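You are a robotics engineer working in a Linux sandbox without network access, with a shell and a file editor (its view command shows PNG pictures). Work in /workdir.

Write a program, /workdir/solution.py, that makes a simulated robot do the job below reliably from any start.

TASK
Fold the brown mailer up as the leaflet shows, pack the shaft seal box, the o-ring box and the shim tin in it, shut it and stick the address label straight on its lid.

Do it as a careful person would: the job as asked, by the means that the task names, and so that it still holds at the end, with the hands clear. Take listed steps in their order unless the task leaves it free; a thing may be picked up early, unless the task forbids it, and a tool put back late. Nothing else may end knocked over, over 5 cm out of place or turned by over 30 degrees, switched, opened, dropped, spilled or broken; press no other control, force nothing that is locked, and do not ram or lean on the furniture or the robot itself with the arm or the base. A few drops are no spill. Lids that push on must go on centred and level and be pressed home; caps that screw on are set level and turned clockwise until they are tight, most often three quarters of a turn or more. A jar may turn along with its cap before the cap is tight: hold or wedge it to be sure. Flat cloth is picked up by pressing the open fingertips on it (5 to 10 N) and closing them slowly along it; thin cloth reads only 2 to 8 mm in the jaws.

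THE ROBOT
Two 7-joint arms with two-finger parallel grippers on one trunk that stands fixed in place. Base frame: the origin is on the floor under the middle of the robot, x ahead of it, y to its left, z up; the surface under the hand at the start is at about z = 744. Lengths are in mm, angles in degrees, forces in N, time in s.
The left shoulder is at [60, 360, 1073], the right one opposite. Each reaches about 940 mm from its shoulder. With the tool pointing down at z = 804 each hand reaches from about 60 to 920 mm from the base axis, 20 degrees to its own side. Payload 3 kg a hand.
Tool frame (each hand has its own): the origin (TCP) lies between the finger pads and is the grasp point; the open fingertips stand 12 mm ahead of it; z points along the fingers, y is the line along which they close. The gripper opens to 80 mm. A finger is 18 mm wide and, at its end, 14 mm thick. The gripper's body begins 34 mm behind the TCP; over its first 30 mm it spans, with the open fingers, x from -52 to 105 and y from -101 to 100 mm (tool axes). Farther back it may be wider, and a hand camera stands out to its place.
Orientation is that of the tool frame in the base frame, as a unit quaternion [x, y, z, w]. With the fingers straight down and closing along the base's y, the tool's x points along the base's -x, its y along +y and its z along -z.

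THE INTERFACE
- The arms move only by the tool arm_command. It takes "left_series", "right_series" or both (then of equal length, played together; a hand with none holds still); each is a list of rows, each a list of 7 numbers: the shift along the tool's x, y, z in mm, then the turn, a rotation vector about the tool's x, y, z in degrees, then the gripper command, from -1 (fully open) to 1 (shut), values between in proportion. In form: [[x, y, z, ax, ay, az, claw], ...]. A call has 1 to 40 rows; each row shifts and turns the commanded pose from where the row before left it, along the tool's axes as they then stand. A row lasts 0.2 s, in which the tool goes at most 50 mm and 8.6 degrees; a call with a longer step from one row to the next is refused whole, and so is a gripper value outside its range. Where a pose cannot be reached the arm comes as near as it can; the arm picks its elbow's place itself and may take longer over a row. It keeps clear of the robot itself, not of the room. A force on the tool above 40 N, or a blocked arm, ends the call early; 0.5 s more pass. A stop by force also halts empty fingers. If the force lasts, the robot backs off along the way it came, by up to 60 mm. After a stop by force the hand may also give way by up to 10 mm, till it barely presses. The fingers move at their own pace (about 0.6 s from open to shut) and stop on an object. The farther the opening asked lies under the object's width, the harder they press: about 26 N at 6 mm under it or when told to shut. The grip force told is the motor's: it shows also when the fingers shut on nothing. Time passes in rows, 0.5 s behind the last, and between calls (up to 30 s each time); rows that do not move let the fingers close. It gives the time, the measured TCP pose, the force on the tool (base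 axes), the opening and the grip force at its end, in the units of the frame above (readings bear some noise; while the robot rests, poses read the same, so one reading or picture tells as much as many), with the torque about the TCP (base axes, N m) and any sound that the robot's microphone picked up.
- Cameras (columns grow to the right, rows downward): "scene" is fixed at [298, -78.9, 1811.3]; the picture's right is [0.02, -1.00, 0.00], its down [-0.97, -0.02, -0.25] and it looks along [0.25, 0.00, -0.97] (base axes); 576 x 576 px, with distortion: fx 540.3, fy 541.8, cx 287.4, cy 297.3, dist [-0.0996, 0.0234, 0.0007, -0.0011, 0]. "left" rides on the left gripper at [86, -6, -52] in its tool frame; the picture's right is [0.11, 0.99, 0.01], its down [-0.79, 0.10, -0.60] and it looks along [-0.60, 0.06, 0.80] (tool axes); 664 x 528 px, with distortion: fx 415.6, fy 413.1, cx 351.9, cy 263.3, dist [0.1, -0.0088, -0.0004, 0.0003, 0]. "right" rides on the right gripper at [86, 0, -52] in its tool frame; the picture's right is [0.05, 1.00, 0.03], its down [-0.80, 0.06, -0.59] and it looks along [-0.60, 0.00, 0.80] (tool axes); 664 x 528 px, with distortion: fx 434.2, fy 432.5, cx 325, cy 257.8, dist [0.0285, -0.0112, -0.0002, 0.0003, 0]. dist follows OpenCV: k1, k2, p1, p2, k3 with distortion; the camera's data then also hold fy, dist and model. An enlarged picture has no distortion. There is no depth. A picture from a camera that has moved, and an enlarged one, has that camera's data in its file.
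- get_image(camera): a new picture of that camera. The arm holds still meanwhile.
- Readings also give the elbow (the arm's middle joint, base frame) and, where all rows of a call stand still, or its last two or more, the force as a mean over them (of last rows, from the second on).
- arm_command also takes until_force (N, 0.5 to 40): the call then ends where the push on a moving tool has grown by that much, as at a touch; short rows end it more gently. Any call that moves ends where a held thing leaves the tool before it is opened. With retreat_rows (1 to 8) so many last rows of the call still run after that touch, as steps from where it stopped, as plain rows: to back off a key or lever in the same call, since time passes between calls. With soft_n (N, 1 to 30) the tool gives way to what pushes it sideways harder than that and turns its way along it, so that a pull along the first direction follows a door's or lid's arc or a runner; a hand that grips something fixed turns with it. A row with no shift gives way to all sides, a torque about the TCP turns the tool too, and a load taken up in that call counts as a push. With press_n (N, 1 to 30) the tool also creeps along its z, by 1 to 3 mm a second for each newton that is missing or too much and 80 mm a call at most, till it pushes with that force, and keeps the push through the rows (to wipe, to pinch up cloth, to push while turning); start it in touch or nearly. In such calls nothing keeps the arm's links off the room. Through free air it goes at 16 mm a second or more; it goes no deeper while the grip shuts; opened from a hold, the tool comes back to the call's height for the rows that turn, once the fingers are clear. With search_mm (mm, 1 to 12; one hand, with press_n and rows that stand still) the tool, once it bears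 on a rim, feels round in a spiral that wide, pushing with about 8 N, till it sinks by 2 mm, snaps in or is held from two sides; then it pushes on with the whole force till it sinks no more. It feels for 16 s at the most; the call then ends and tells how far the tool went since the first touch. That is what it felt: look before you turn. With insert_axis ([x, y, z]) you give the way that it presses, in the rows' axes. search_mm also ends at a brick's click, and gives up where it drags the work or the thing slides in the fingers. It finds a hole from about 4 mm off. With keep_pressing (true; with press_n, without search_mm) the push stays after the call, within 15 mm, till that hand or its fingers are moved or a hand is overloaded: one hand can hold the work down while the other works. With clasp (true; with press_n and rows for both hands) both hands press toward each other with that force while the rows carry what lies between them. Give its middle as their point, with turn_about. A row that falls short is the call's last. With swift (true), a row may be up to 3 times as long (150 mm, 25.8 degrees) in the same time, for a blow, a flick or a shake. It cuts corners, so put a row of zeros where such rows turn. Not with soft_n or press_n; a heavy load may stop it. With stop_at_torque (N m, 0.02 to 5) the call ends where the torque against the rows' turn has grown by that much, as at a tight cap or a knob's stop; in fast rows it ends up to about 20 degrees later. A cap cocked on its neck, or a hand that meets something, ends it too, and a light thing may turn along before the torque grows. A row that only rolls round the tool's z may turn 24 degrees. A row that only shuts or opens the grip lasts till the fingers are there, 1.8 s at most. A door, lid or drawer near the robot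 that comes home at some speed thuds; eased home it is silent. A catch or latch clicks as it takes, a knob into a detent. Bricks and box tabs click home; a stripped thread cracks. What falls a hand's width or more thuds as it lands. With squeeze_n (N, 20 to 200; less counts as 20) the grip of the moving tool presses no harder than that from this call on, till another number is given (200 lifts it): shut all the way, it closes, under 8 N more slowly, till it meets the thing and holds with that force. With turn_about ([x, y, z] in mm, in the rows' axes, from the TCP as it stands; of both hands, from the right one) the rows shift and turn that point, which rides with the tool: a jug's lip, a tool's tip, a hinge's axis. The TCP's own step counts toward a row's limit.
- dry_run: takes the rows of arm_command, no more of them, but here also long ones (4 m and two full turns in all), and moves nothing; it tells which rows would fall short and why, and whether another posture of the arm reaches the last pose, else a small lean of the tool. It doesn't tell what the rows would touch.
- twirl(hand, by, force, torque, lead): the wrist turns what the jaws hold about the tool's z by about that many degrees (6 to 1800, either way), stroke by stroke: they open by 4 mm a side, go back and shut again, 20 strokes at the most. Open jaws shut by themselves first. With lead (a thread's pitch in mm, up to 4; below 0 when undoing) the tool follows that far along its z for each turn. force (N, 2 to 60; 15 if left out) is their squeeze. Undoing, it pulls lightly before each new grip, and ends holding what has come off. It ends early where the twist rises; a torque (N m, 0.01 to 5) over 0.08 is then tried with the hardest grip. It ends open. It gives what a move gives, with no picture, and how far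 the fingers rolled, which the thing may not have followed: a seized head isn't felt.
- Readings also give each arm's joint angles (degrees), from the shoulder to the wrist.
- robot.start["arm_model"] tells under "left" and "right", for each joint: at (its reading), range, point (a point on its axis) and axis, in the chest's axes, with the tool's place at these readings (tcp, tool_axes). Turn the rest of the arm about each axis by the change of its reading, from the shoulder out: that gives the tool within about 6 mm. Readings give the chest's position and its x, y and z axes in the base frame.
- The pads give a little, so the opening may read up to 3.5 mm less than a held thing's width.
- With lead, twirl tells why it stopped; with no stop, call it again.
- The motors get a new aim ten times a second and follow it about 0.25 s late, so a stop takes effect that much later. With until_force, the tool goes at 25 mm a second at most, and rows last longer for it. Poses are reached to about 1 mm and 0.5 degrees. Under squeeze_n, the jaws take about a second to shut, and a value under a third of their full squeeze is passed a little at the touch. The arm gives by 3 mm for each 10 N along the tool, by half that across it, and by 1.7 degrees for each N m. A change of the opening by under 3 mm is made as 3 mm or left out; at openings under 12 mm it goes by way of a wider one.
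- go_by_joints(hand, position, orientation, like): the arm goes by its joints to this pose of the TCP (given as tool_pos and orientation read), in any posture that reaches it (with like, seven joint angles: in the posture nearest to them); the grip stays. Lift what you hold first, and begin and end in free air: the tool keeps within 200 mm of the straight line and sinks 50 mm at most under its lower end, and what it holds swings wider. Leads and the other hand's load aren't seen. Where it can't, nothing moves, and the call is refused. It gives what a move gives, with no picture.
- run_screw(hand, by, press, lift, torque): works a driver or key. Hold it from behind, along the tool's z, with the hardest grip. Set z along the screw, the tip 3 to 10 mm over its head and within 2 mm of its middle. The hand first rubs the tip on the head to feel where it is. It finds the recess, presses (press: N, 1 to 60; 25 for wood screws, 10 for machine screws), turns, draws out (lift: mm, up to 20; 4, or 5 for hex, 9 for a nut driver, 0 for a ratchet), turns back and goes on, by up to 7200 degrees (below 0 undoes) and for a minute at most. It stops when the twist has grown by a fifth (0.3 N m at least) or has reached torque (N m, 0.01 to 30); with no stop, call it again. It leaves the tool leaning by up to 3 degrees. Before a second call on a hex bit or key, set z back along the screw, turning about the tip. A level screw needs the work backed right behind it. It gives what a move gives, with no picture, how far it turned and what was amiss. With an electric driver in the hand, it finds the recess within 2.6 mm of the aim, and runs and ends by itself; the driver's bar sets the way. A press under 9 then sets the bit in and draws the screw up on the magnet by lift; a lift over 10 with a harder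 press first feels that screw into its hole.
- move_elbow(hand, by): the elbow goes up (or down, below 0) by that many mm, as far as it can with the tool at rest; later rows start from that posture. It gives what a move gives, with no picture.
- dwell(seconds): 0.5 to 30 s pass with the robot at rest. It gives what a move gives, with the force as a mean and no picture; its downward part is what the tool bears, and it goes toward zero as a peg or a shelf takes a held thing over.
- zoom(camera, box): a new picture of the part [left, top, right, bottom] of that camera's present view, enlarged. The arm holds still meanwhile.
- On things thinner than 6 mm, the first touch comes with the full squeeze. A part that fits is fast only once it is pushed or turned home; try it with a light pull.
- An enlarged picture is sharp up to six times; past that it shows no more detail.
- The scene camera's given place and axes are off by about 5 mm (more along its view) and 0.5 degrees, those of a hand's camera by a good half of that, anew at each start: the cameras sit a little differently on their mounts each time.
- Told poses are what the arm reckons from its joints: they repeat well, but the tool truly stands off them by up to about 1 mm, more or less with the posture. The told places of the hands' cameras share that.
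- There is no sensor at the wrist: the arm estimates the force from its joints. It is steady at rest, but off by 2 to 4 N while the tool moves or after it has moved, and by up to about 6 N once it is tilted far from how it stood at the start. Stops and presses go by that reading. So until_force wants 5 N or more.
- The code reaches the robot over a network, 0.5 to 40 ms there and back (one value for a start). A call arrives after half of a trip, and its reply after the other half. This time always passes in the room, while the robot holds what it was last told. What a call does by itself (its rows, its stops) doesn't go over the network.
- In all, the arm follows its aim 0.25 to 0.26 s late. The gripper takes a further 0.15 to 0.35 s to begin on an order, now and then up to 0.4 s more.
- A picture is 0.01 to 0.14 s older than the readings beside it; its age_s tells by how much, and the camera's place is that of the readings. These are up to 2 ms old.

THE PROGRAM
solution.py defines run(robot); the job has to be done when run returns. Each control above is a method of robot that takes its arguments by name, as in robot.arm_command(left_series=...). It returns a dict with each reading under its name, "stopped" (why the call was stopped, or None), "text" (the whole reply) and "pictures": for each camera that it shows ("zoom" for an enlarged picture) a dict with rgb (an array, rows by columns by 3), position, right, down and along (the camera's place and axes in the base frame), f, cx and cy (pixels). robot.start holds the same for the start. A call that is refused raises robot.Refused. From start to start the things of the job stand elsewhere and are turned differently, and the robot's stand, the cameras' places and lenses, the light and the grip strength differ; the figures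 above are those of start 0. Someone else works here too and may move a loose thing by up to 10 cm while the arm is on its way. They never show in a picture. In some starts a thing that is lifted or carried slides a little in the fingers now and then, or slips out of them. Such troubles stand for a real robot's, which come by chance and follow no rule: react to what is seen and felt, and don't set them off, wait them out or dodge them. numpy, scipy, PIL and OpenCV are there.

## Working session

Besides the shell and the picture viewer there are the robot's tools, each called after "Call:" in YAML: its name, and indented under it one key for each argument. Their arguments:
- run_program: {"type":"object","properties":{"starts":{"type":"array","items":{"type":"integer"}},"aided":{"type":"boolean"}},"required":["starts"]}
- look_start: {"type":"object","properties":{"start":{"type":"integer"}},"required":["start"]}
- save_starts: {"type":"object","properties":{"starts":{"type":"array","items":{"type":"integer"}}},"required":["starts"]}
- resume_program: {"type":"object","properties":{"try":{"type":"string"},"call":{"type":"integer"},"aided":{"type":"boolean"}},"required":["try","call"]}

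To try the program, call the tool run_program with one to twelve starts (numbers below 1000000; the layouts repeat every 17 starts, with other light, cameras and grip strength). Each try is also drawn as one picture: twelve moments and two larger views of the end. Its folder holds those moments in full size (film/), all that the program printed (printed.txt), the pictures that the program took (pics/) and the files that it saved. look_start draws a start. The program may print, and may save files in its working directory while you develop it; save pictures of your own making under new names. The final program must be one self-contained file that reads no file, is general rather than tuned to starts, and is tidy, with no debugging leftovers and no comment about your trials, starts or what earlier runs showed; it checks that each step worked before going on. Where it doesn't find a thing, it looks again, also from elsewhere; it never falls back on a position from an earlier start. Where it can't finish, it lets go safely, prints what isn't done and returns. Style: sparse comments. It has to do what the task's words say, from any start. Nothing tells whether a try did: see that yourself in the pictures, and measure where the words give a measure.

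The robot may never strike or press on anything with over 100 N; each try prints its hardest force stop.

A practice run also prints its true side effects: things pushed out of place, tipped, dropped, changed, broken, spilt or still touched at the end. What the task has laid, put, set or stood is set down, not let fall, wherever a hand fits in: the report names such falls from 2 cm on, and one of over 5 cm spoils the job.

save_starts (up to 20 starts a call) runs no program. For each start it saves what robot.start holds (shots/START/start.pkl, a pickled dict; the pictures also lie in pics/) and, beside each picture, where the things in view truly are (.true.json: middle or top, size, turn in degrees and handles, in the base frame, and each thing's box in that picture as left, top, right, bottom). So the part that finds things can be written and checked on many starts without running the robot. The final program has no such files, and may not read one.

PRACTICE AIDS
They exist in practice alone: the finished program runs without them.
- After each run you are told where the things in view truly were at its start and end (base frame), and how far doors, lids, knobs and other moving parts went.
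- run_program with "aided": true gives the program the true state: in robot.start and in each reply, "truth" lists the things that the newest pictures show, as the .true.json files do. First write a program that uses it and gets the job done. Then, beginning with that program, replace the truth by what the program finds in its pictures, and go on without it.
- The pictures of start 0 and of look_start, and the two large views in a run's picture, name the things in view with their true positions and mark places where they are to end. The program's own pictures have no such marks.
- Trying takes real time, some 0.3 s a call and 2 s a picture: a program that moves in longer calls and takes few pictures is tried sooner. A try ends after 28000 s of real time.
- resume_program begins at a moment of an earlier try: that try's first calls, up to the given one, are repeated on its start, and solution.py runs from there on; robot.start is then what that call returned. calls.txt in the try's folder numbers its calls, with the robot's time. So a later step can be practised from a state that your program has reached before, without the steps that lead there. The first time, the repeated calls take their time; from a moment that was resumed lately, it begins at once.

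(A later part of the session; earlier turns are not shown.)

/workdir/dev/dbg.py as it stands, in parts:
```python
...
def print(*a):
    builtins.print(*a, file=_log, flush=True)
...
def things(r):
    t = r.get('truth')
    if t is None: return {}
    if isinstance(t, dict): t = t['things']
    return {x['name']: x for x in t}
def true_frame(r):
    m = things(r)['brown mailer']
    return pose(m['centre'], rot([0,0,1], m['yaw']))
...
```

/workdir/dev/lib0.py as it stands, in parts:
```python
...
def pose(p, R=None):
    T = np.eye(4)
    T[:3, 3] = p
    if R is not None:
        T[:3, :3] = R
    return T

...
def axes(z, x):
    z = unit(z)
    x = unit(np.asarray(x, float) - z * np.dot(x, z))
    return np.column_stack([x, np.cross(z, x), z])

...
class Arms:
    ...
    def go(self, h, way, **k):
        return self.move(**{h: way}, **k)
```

View /workdir/tmp/a.png

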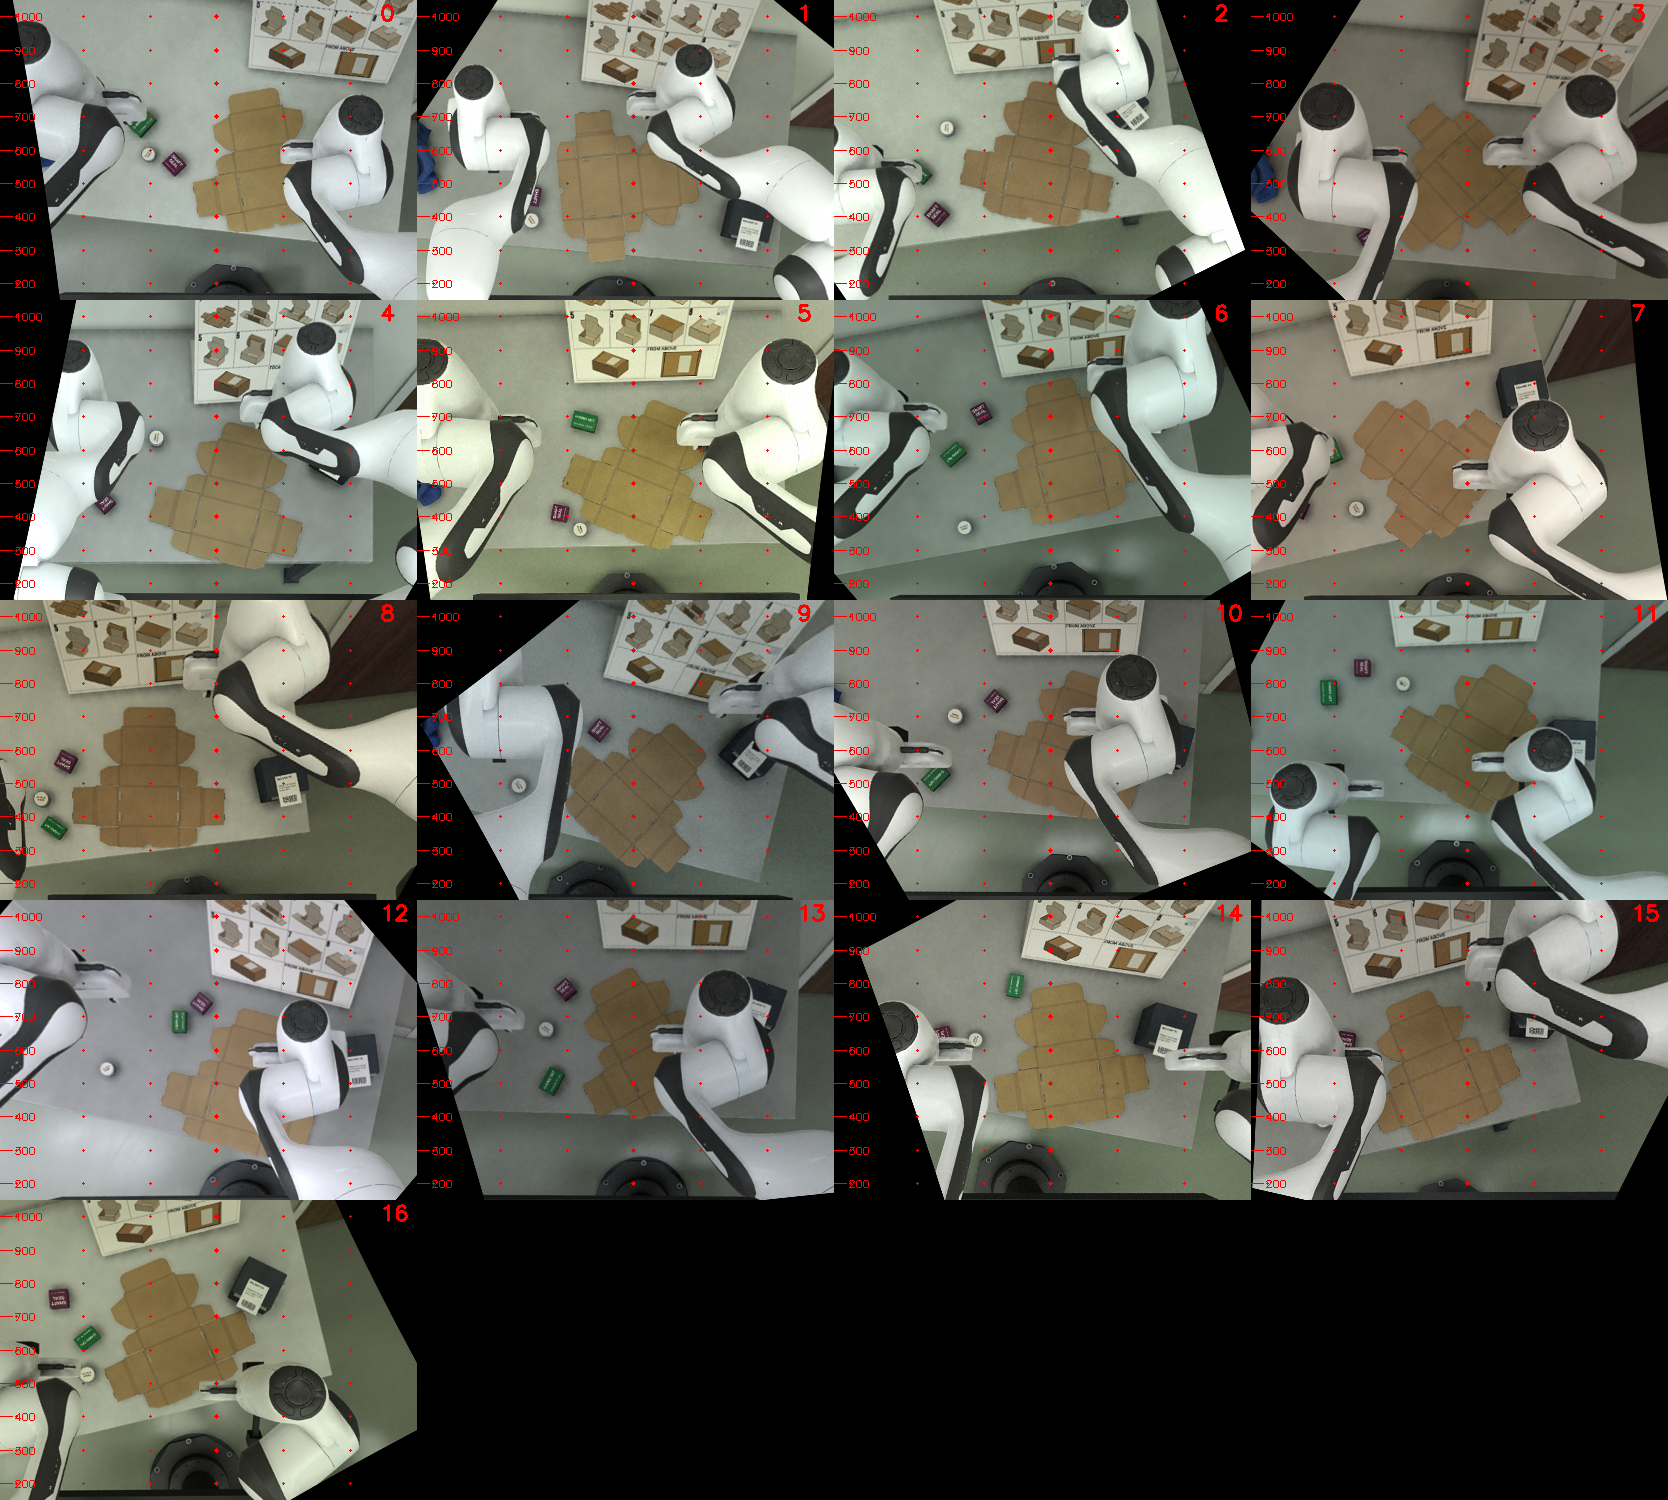

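```bash
cd /workdir && ls && ls dev runs && cat dev/lib0.py dev/dbg.py && cat dev/e7.py
```

```text
dev
pics
runs
shots
solution.py
start0
tmp
dev:
dbg.py
e1.py
e2.py
e3.py
e4.py
e5.py
e6.py
e7.py
lib0.py
mont.py
vis0.py

runs:
002_start0
003_start14
004_start14
005_start14
006_start14
007_start14
008_start14
009_start14
010_start14
011_start14
012_start14
013_start14
014_start14
015_start14
016_start14
import time
import numpy as np
import cv2
from scipy.spatial.transform import Rotation as Rot

HANDS = ("left", "right")
np.set_printoptions(precision=1, suppress=True, linewidth=200)

def unit(v):
    v = np.asarray(v, float)
    return v / np.linalg.norm(v)

def pose(p, R=None):
    T = np.eye(4)
    T[:3, 3] = p
    if R is not None:
        T[:3, :3] = R
    return T

def rot(axis, deg):
    return Rot.from_rotvec(unit(axis) * np.radians(deg)).as_matrix()

def axes(z, x):
    z = unit(z)
    x = unit(np.asarray(x, float) - z * np.dot(x, z))
    return np.column_stack([x, np.cross(z, x), z])

def inv(T):
    return pose(-T[:3, :3].T @ T[:3, 3], T[:3, :3].T)

def step(A, B):
    D = inv(A) @ B
    return D[:3, 3], np.degrees(Rot.from_matrix(D[:3, :3]).as_rotvec())

def between(A, B, s):
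    _, w = step(A, B)
    return pose(A[:3, 3] + s * (B[:3, 3] - A[:3, 3]), A[:3, :3] @ Rot.from_rotvec(np.radians(w) * s).as_matrix())

class Arms:
    def __init__(self, robot):
        self.robot = robot
        self.r = robot.start
        self.aim = {h: self.at(h) for h in HANDS}
        self.gap = {h: 80.0 if self.r[h + "_grip_width"] > 78 else self.r[h + "_grip_width"] for h in HANDS}
        for h in HANDS:
            if self.r[h + "_gripper_force"] > 5: self.gap[h] = 0

    def at(self, h):
        return pose(self.r[h + "_tool_pos"], Rot.from_quat(self.r[h + "_orientation"]).as_matrix())

    def force(self, h):
        return np.array(self.r[h + "_ft_force"])

    def move(self, left=None, right=None, mm=45, deg=8, gap=None, rest=0, **opt):
        paths = {}
        for h, way in (("left", left), ("right", right)):
            if way is None:
                continue
            if isinstance(way, np.ndarray) and way.ndim == 2:
                way = [way]
            cur, out = self.aim[h], []
            for T in way:
                d, w = step(cur, T)
                n = max(1, int(np.ceil(max(np.linalg.norm(d) / mm, np.linalg.norm(w) / deg))))
                out += [between(cur, T, (i + 1) / n) for i in range(n)]
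                cur = T
            paths[h] = out
            if gap is not None:
                self.gap[h] = gap[h] if isinstance(gap, dict) else gap
        n = max(len(p) for p in paths.values()) + rest
        for p in paths.values():
            p += [p[-1]] * (n - len(p))
        for a in range(0, n, 40):
            series = {}
            for h, p in paths.items():
                rows = []
                for T in p[a:a + 40]:
                    d, w = step(self.aim[h], T)
                    rows.append([float(x) for x in (*d, *w, 1 - self.gap[h] / 40)])
                    self.aim[h] = T
                series[h + "_series"] = rows
            self.r = self.robot.arm_command(**series, **opt)
            if self.r["stopped"] or "press_n" in opt or "soft_n" in opt:
                for h in (HANDS if self.r["stopped"] else paths):
                    self.aim[h] = self.at(h)
            if self.r["stopped"]:
                "as was asked" in self.r["stopped"] or print("STOP", self.r["stopped"])
                return False
        return True

    def go(self, h, way, **k):
        return self.move(**{h: way}, **k)
import builtins
_log = open('log.txt','w')
def print(*a):
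    builtins.print(*a, file=_log, flush=True)
SHORT = {'front wall':'F','back wall':'B','lid':'lid','tuck flap':'tuck','left outer wall':'Lo','left wall top':'Lt','left inner wall':'Li','right outer wall':'Ro','right wall top':'Rt','right inner wall':'Ri','left front ear':'eLF','right front ear':'eRF','left back ear':'eLB','right back ear':'eRB','left lid wing':'wL','right lid wing':'wR'}
def things(r):
    t = r.get('truth')
    if t is None: return {}
    if isinstance(t, dict): t = t['things']
    return {x['name']: x for x in t}
def true_frame(r):
    m = things(r)['brown mailer']
    return pose(m['centre'], rot([0,0,1], m['yaw']))
def tell(A, tag, M=None):
    T = things(A.r)
    s = ' '.join('%s=%.0f' % (v, T['brown mailer '+k]['now']) for k, v in SHORT.items() if 'brown mailer '+k in T and abs(T['brown mailer '+k]['now'])>0.5)
    m = T.get('brown mailer')
    ms = '' if m is None else 'M%s y%.0f t%s' % ([int(x) for x in m['centre']], m['yaw'], m['tilt'])
    Mi = np.eye(4) if M is None else inv(M)
    out = ''
    for h in HANDS:
        tip = (Mi @ A.at(h) @ [0,0,12,1])[:3]
        out += ' %s%s f%s g%.0f' % (h[0], tip, Mi[:3,:3] @ A.force(h), A.r[h+'_grip_width'])
    snd = [l for l in A.r['text'].split('\n') if not any(k in l for k in ('time:','_tool_pos','_orientation','_force','force:','_torque','_grip_width','joint angles','_elbow','allow a turn','chest','as was asked','still pressing','stops so far','stopped in'))]
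    print('%-10s t%.0f %s |%s | %s %s' % (tag, A.r['time'], ms, out, s, snd or ''))
def run(robot):
    A = Arms(robot)
    M = true_frame(robot.start)
    def tip(p, z=(0,0,-1), x=(0,-1,0), c=(0,0,12)):
        R = axes(z,x)
        return M @ pose(np.array(p,float)-R@c, R)
    def grip(a, r=44):
        a=np.radians(a); d=np.array([0,-np.cos(a),np.sin(a)])
        return tip(np.array([40,-59,0])+r*d, -d, (-1,0,0))
    a=66
    A.go('right',grip(a),gap=30); A.go('right',grip(a),gap=0,rest=4)
    A.go('right',[grip(x) for x in np.linspace(a,127,10)[1:]], rest=2); tell(A,'b127',M); print(A.r['right_wrist_torque'])
    for i in range(2):
        A.r=robot.dwell(seconds=30); tell(A,'dwell',M); print(A.r['right_wrist_torque'])
    A.go('right',[grip(x) for x in np.linspace(127,75,10)[1:]], rest=2); tell(A,'back',M); print(A.r['right_wrist_torque'])
    A.go('right',grip(75),gap=60,rest=5); tell(A,'open',M); print(A.r['right_wrist_torque'])
    M=true_frame(A.r)
    A.go('right',[grip(75,110),tip([40,-130,110],x=(-1,0,0))],gap=0)
    zz=(0.6,0,-1); xx=(1,0,0)
    A.move(left=tip([0,175,120],zz,xx))
    A.move(left=tip([0,175,12],zz,xx))
    A.move(left=tip([0,175,-5],zz,xx), mm=1, until_force=6)
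    A.move(left=pose([0,0,-8])@A.aim['left'], rest=3); tell(A,'press',M)
    def push(a,r=52):
        a=np.radians(a); d=np.array([0,-np.cos(a),np.sin(a)]); n=np.array([0,-np.sin(a),-np.cos(a)])
        return tip(np.array([40,-59,0])+r*d+1.5*n,(-0.4,0,-1),(-1,0,0),(-9,14,12))
    A.go('right',push(45)); a0=45
    for a in (90,120,135,150,165,174):
        A.move(right=[push(b) for b in np.linspace(a0,a,5)[1:]], rest=2); tell(A,'a%d'%a,M); a0=a
    for a in (150,120,100,80,50):
        A.move(right=[push(b) for b in np.linspace(a0,a,5)[1:]], rest=2); tell(A,'a%d'%a,M); a0=a
    A.r=robot.dwell(seconds=30); tell(A,'dwell',M)
```

View /workdir/start0/pics/000_scene.png

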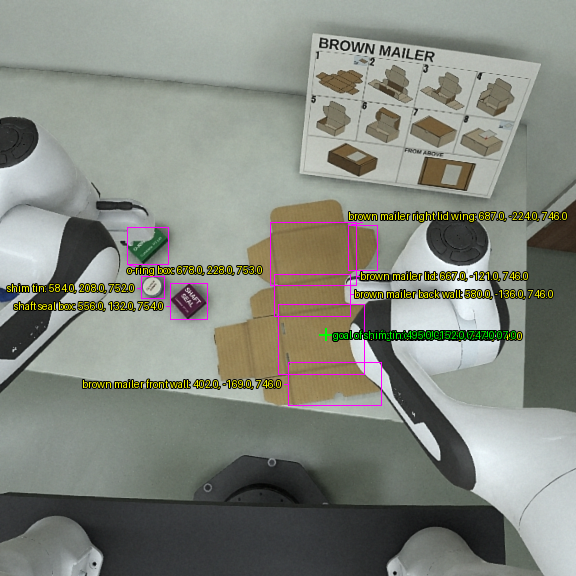

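```bash
cd /workdir && ls runs/002_start0 runs/002_start0/pics runs/003_start14 runs/003_start14/pics tmp; cat runs/016_start14/log.txt | tail -30
```

```text
runs/002_start0:
calls.txt
film
film.png
pics
printed.txt
solution.py

runs/002_start0/pics:
000_left.json
000_left.png
000_right.json
000_right.png
000_scene.json
000_scene.png
001_zoom.json
001_zoom.png
002_zoom.json
002_zoom.png
003_zoom.json
003_zoom.png
004_zoom.json
004_zoom.png
005_zoom.json
005_zoom.png
006_zoom.json
006_zoom.png
007_zoom.json
007_zoom.png

runs/003_start14:
calls.txt
film
film.png
pics
printed.txt
solution.py

runs/003_start14/pics:
000_left.json
000_left.png
000_right.json
000_right.png
000_scene.json
000_scene.png
003_right.json
003_right.png
004_zoom.json
004_zoom.png
007_right.json
007_right.png
008_zoom.json
008_zoom.png
011_right.json
011_right.png
012_zoom.json
012_zoom.png
013_scene.json
013_scene.png

tmp:
a.png
b.png
b127       t164 M[565, -20, 746] y-89 t0 | l[-222.3  -49.3  198.8] f[-1.6 -0.4  0.4] g80 r[ 38.8 -32.9  36.1] f[ 0.3 -1.8  2.7] g3 | F=127 
[-0.08, -0.26, 0.23]
dwell      t195 M[565, -20, 746] y-89 t0 | l[-222.4  -49.4  198.8] f[-1.6 -0.4  0.3] g80 r[ 38.9 -33.   36.1] f[ 0.4 -1.8  3.1] g3 | F=127 
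[-0.04, -0.28, 0.18]
dwell      t225 M[565, -20, 746] y-89 t0 | l[-222.3  -49.4  198.8] f[-1.6 -0.4  0.2] g80 r[ 38.9 -33.   36.1] f[ 0.4 -1.9  3.1] g3 | F=127 
[-0.02, -0.29, 0.21]
back       t228 M[566, -20, 746] y-89 t0 | l[-222.4  -49.6  198.8] f[-0.8 -1.3 -0.4] g80 r[ 39.8 -70.8  44. ] f[-2.6 -1.2  3.8] g2 | F=75 
[-0.25, 0.01, 0.18]
open       t231 M[566, -21, 746] y-89 t0 | l[-222.4  -49.5  198.8] f[-0.8 -1.3 -0.4] g80 r[ 40.3 -70.9  44. ] f[-2.7 -1.3  0.3] g60 | F=75 
[-0.18, -0.06, -0.02]
press      t241 M[567, -21, 746] y-89 t0 | l[  0.3 175.5   5.5] f[-2.  -5.5 16.3] g80 r[  39.6 -129.9  110.9] f[-0.6  0.1  2.2] g0 | F=75 
a90        t244 M[567, -21, 746] y-89 t0 | l[  0.4 175.6   5.5] f[-1.9 -5.3 16.2] g80 r[ 31.4 -75.1  55.4] f[ 0.4 -1.2 -0.9] g0 | F=88 
a120       t245 M[567, -21, 746] y-89 t0 | l[  0.4 175.6   5.5] f[-1.9 -5.2 16.2] g80 r[ 31.6 -49.2  50.1] f[ 0.9 -2.3  0.8] g0 | F=117 
a135       t247 M[567, -21, 746] y-89 t0 | l[  0.4 175.6   5.5] f[-1.8 -4.9 16. ] g80 r[ 31.6 -37.8  42.1] f[ 0.2 -2.5  3.1] g0 | F=132 
a150       t249 M[567, -21, 746] y-89 t0 | l[  0.7 175.9   5.9] f[-0.7 -2.4 15.3] g80 r[ 31.3 -30.8  34.3] f[-1.8 -9.7  9.4] g0 | F=142 eRF=-9 
a165       t251 M[567, -21, 746] y-89 t0 | l[  0.7 176.    5.9] f[ 0.6  0.6 14.3] g80 r[ 31.3 -26.5  26.9] f[ -1.9 -16.9  23.8] g0 | F=149 eRF=-26 
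a174       t252 M[567, -21, 746] y-89 t0 | l[  0.7 176.    5.9] f[ 0.7  0.7 14.3] g80 r[ 31.3 -23.8  21.5] f[ -0.9 -16.5  27. ] g0 | F=155 eRF=-47 
a150       t254 M[567, -21, 746] y-89 t0 | l[  0.7 176.    5.9] f[-0.1 -1.6 15.5] g80 r[ 31.2 -28.2  31.9] f[-3.1  0.5  2.9] g0 | F=145 eRF=-30 
a120       t256 M[567, -21, 746] y-89 t0 | l[  0.7 176.    5.9] f[-0.1 -1.5 15.5] g80 r[ 31.2 -49.2  49.4] f[-1.5 -1.9  0.4] g0 | F=116 eRF=-24 
a100       t258 M[567, -21, 746] y-89 t0 | l[  0.7 176.    5.9] f[-0.1 -1.6 15.7] g80 r[ 31.8 -65.6  54.5] f[-0.9 -2.1  1. ] g0 | F=98 eRF=-24 
a80        t259 M[567, -21, 746] y-89 t0 | l[  0.7 176.    5.9] f[-0.1 -1.6 15.5] g80 r[ 31.5 -84.   54.3] f[ 0.2 -1.5 -0.2] g0 | F=88 eRF=-24 
a50        t261 M[567, -21, 746] y-89 t0 | l[  0.7 176.    5.9] f[-0.1 -1.5 15.5] g80 r[  31.5 -108.2   42.4] f[-0.9 -1.  -1.5] g0 | F=88 eRF=-24 
dwell      t292 M[567, -21, 746] y-89 t0 | l[  0.7 176.1   5.9] f[-0.  -1.5 15.6] g80 r[  31.6 -108.2   42.4] f[-0.9 -1.1 -1.7] g0 | F=88 eRF=-24 
```

View /workdir/tmp/a.png

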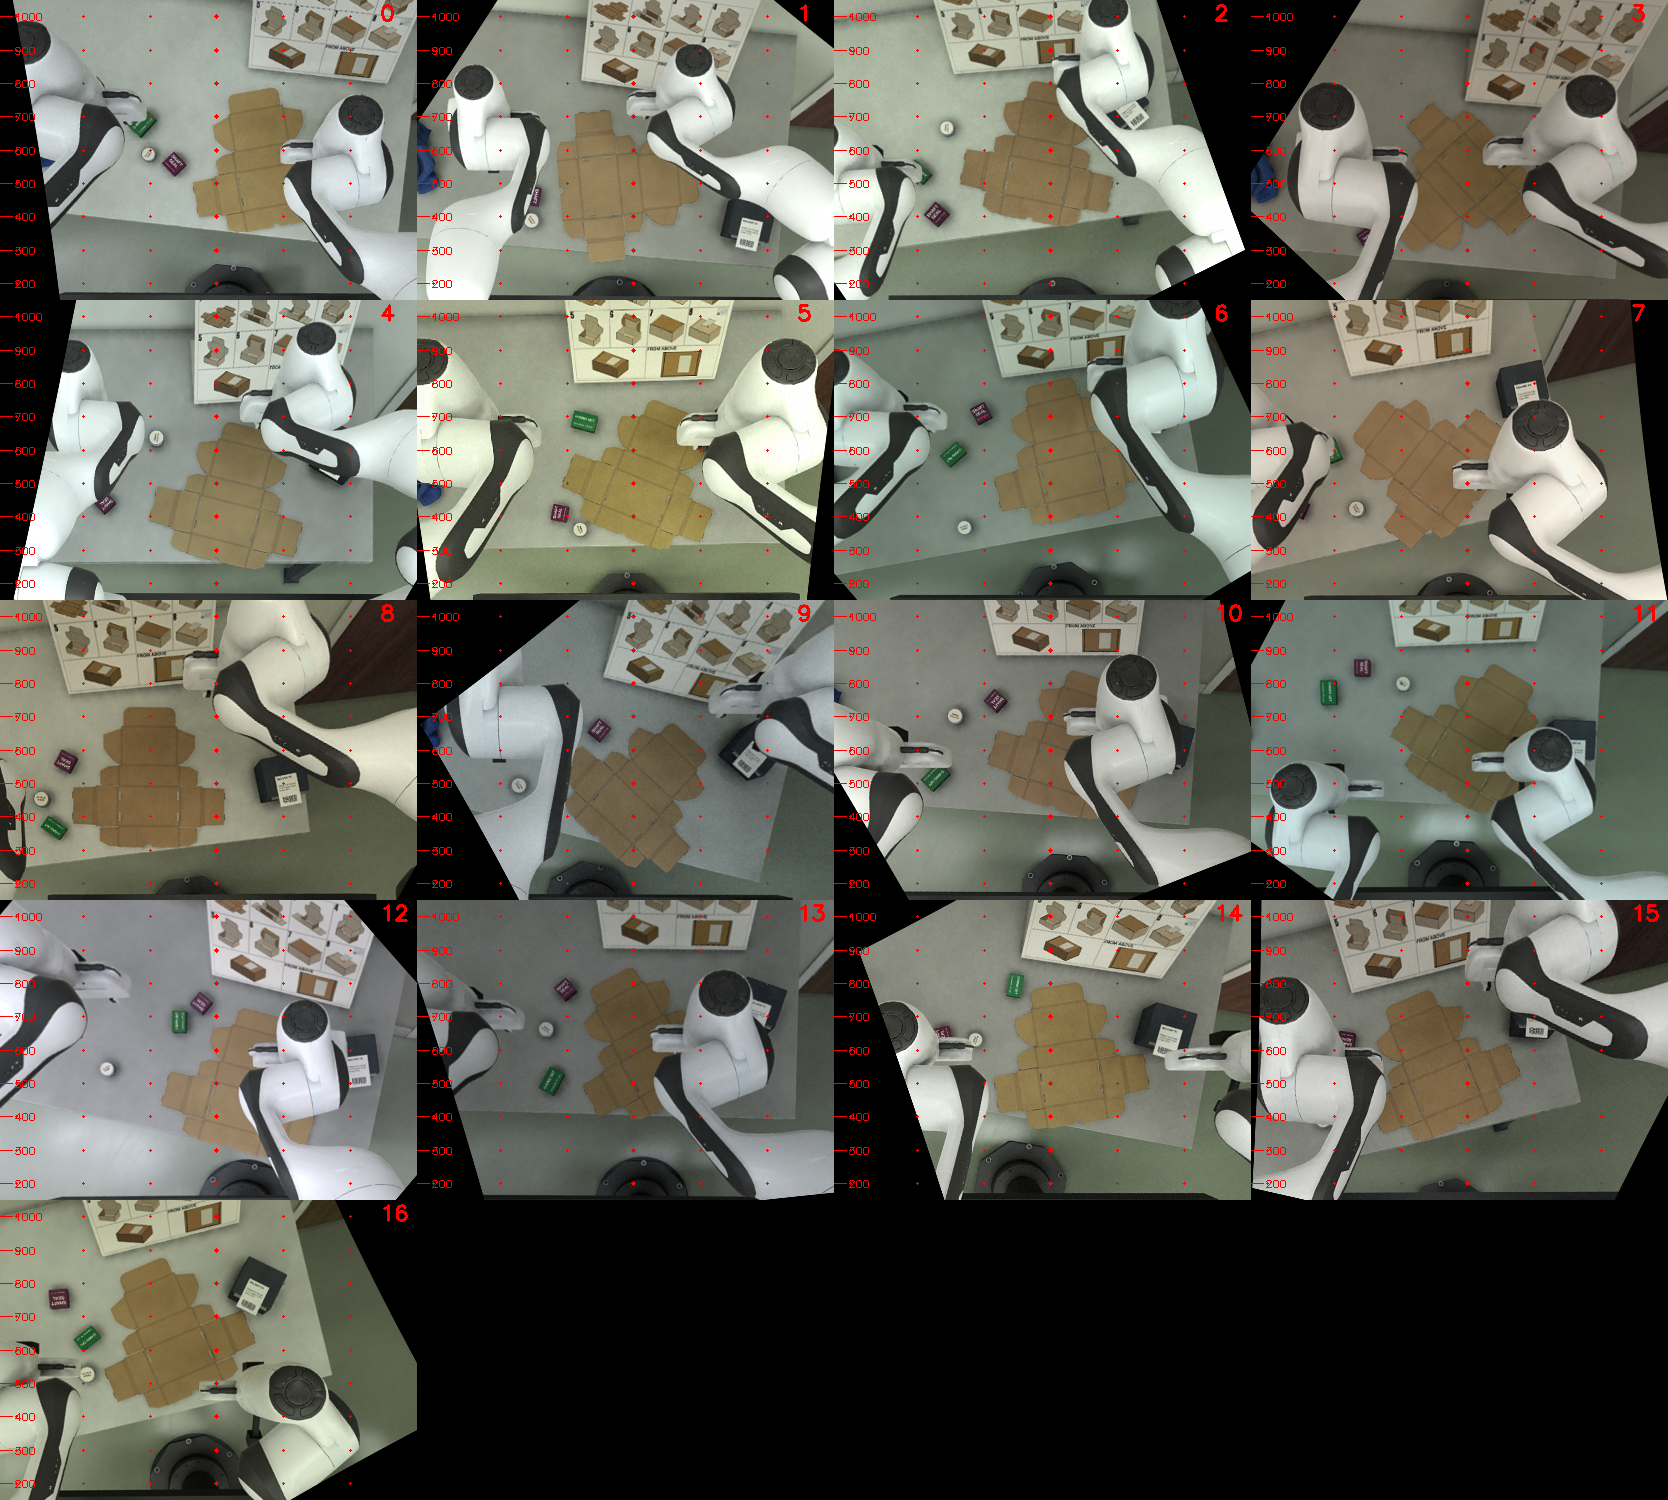

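```bash
cd /workdir && cat dev/mont.py dev/vis0.py; python3 dev/mont.py tmp/b.png 3 600 'runs/002_start0/pics/00[1-6]_zoom.png'; cat dev/e6.py
```

```text
import cv2, numpy as np, glob, sys
# usage: mont.py out cols width pattern...
out, cols, w = sys.argv[1], int(sys.argv[2]), int(sys.argv[3])
fs=[]
for p in sys.argv[4:]: fs+=sorted(glob.glob(p))
ims=[]
for f in fs:
    im=cv2.imread(f); s=w/im.shape[1]
    im=cv2.resize(im,(w,int(im.shape[0]*s)),interpolation=cv2.INTER_AREA if s<1 else cv2.INTER_CUBIC)
    cv2.putText(im,f.split('/')[-1][:-4],(4,16),0,0.55,(0,0,255),2)
    ims.append(im)
h=max(i.shape[0] for i in ims)
ims=[np.vstack([i,np.zeros((h-i.shape[0],w,3),np.uint8)]) for i in ims]
while len(ims)%cols: ims.append(np.zeros_like(ims[0]))
cv2.imwrite(out,np.vstack([np.hstack(ims[r:r+cols]) for r in range(0,len(ims),cols)]))
print(len(fs))
import numpy as np, cv2, pickle, json
def project(p, P):
    D = np.asarray(P,float) - p['position']
    z = D @ p['along']; x = D @ p['right']/z; y = D @ p['down']/z
    if p.get('dist') is not None:
        k1,k2,p1,p2,k3 = p['dist']; r2=x*x+y*y; k=1+r2*(k1+r2*(k2+r2*k3))
        x,y = x*k+2*p1*x*y+p2*(r2+2*x*x), y*k+p1*(r2+2*y*y)+2*p2*x*y
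    return np.stack([p['f']*x+p['cx'], p.get('fy',p['f'])*y+p['cy']],-1)
def load(f):
    p=json.load(open(f[:-4]+'.json')); p={k:(np.array(v) if isinstance(v,list) else v) for k,v in p.items()}
    p['rgb']=cv2.imread(f)[:,:,::-1].copy(); return p
def truth(i):
    return {t['name']:t for t in json.load(open(f'shots/{i}/pics/000_scene.true.json'))['things']}
6
def run(robot):
    A = Arms(robot)
    M = true_frame(robot.start)
    def tip(p, z=(0,0,-1), x=(0,-1,0), c=(0,0,12)):
        R = axes(z,x)
        return M @ pose(np.array(p,float)-R@c, R)
    zz=(0.6,0,-1); xx=(1,0,0)
    X=45
    def scoop(a, r, al=28, lean=25):
        R = rot([1,0,0],al) @ rot([0,1,0],lean) @ axes((0,0,-1),(-1,0,0))
        a=np.radians(a); d=np.array([0,-np.cos(a),np.sin(a)])
        return M @ pose(np.array([X,-59,0])+r*d-R@[0,-40,12],R)
    A.move(left=tip([-5,70,120],zz,xx), right=pose([0,0,60])@scoop(7,80), gap=80)
    A.move(left=tip([-5,70,12],zz,xx), right=scoop(7,80))
    A.move(left=tip([-5,70,-5],zz,xx), mm=1, until_force=6)
    A.move(left=pose([0,0,-8])@A.aim['left'], rest=3); tell(A,'press',M); print(A.r['left_joint angles'],A.r['right_joint angles'])
    A.move(right=scoop(10,53),mm=3,rest=2); tell(A,'in',M)
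    a0=10
    for a in (20,35,50,65,80):
        A.move(right=[scoop(b,np.interp(b,[10,40],[53,46]),np.interp(b,[30,80],[28,15])) for b in np.linspace(a0,a,5)[1:]], rest=2); tell(A,'a%d'%a,M); a0=a
    A.move(right=scoop(30,85),mm=4, rest=2); tell(A,'off',M)
    A.move(left=[pose([0,0,80])@A.aim['left'], tip([-250,45,200])], right=pose([0,0,70])@A.aim['right'])
    M=true_frame(A.r); f=things(A.r)['brown mailer front wall']['now']
    if f<25: return
    def grip(a, r=44):
        a=np.radians(a); d=np.array([0,-np.cos(a),np.sin(a)])
        return tip(np.array([40,-59,0])+r*d, -d, (-1,0,0))
    a=max(f,60)
    A.go('right',grip(a,100),gap=80); print(A.r['right_joint angles'])
    A.go('right',grip(a)); tell(A,'straddle',M)
    A.go('right',grip(a),gap=0,rest=4); tell(A,'pinch',M)
    for b in (90,105,120,128):
        A.go('right',[grip(x) for x in np.linspace(a,b,10)[1:]], rest=2); tell(A,'b%d'%b,M); print(A.r['right_wrist_torque'])
        A.go('right',grip(b),gap=80,rest=5); tell(A,'open',M); print(A.r['right_wrist_torque'])
        M=true_frame(A.r); a=max(60,things(A.r)['brown mailer front wall']['now'])
        A.go('right',grip(a)); tell(A,'free',M)
        if b<128:
            A.go('right',grip(a),gap=0,rest=4)
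    A.go('right',grip(a,130)); tell(A,'away',M)
    A.r=robot.dwell(seconds=20); tell(A,'dwell',M)
```

View /workdir/tmp/b.png

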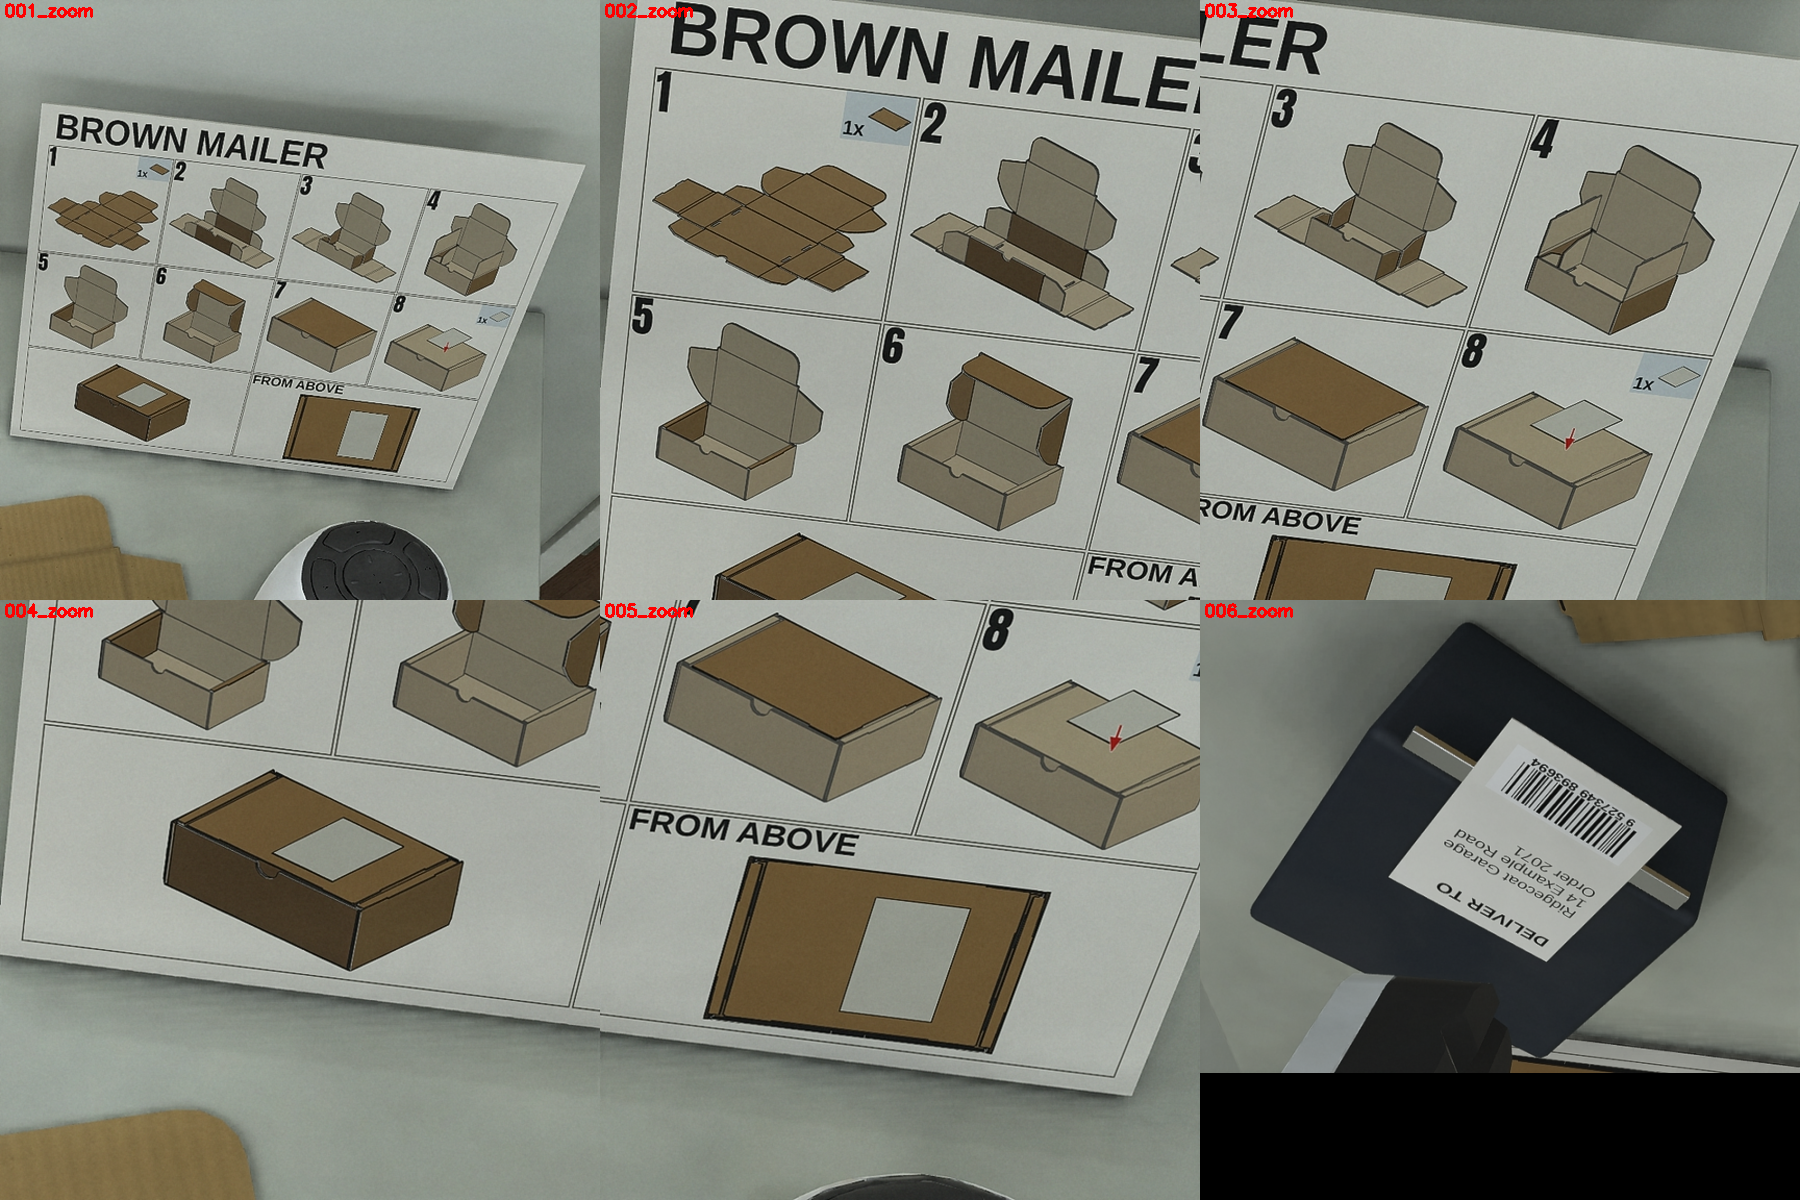

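```bash
cd /workdir && cat > dev/e8.py <<'EOF'
def run(robot):
    A = Arms(robot)
    M = true_frame(robot.start)
    def tip(p, z=(0,0,-1), x=(0,-1,0), c=(0,0,12)):
        R = axes(z,x)
        return M @ pose(np.array(p,float)-R@c, R)
    def grip(a, r=44):
        a=np.radians(a); d=np.array([0,-np.cos(a),np.sin(a)])
        return tip(np.array([40,-59,0])+r*d, -d, (-1,0,0))
    a=66
    t0=time.time()
    for top,hold in ((127,0),(127,0),(127,0),(127,0),(127,5),(127,15),(127,30),(127,60),(127,120),(127,0)):
        A.go('right',grip(a),gap=30); A.go('right',grip(a),gap=0,rest=4)
        A.go('right',[grip(x) for x in np.linspace(a,top,8)[1:]], rest=0); f=things(A.r)['brown mailer front wall']['now']; tq=A.r['right_wrist_torque']
        h=hold
        while h>0:
            A.r=robot.dwell(seconds=min(30,h)); h-=30
        A.go('right',[grip(x) for x in np.linspace(top,a+3,8)[1:]], rest=0)
        A.go('right',grip(a+3),gap=50,rest=5)
        M=true_frame(A.r); a=things(A.r)['brown mailer front wall']['now']
        print(top,hold,'reached',f,tq,'rest',a,'t',A.r['time'],round(time.time()-t0))
EOF
cat dev/lib0.py dev/dbg.py dev/e8.py > solution.py
```

```text
(no output)
```

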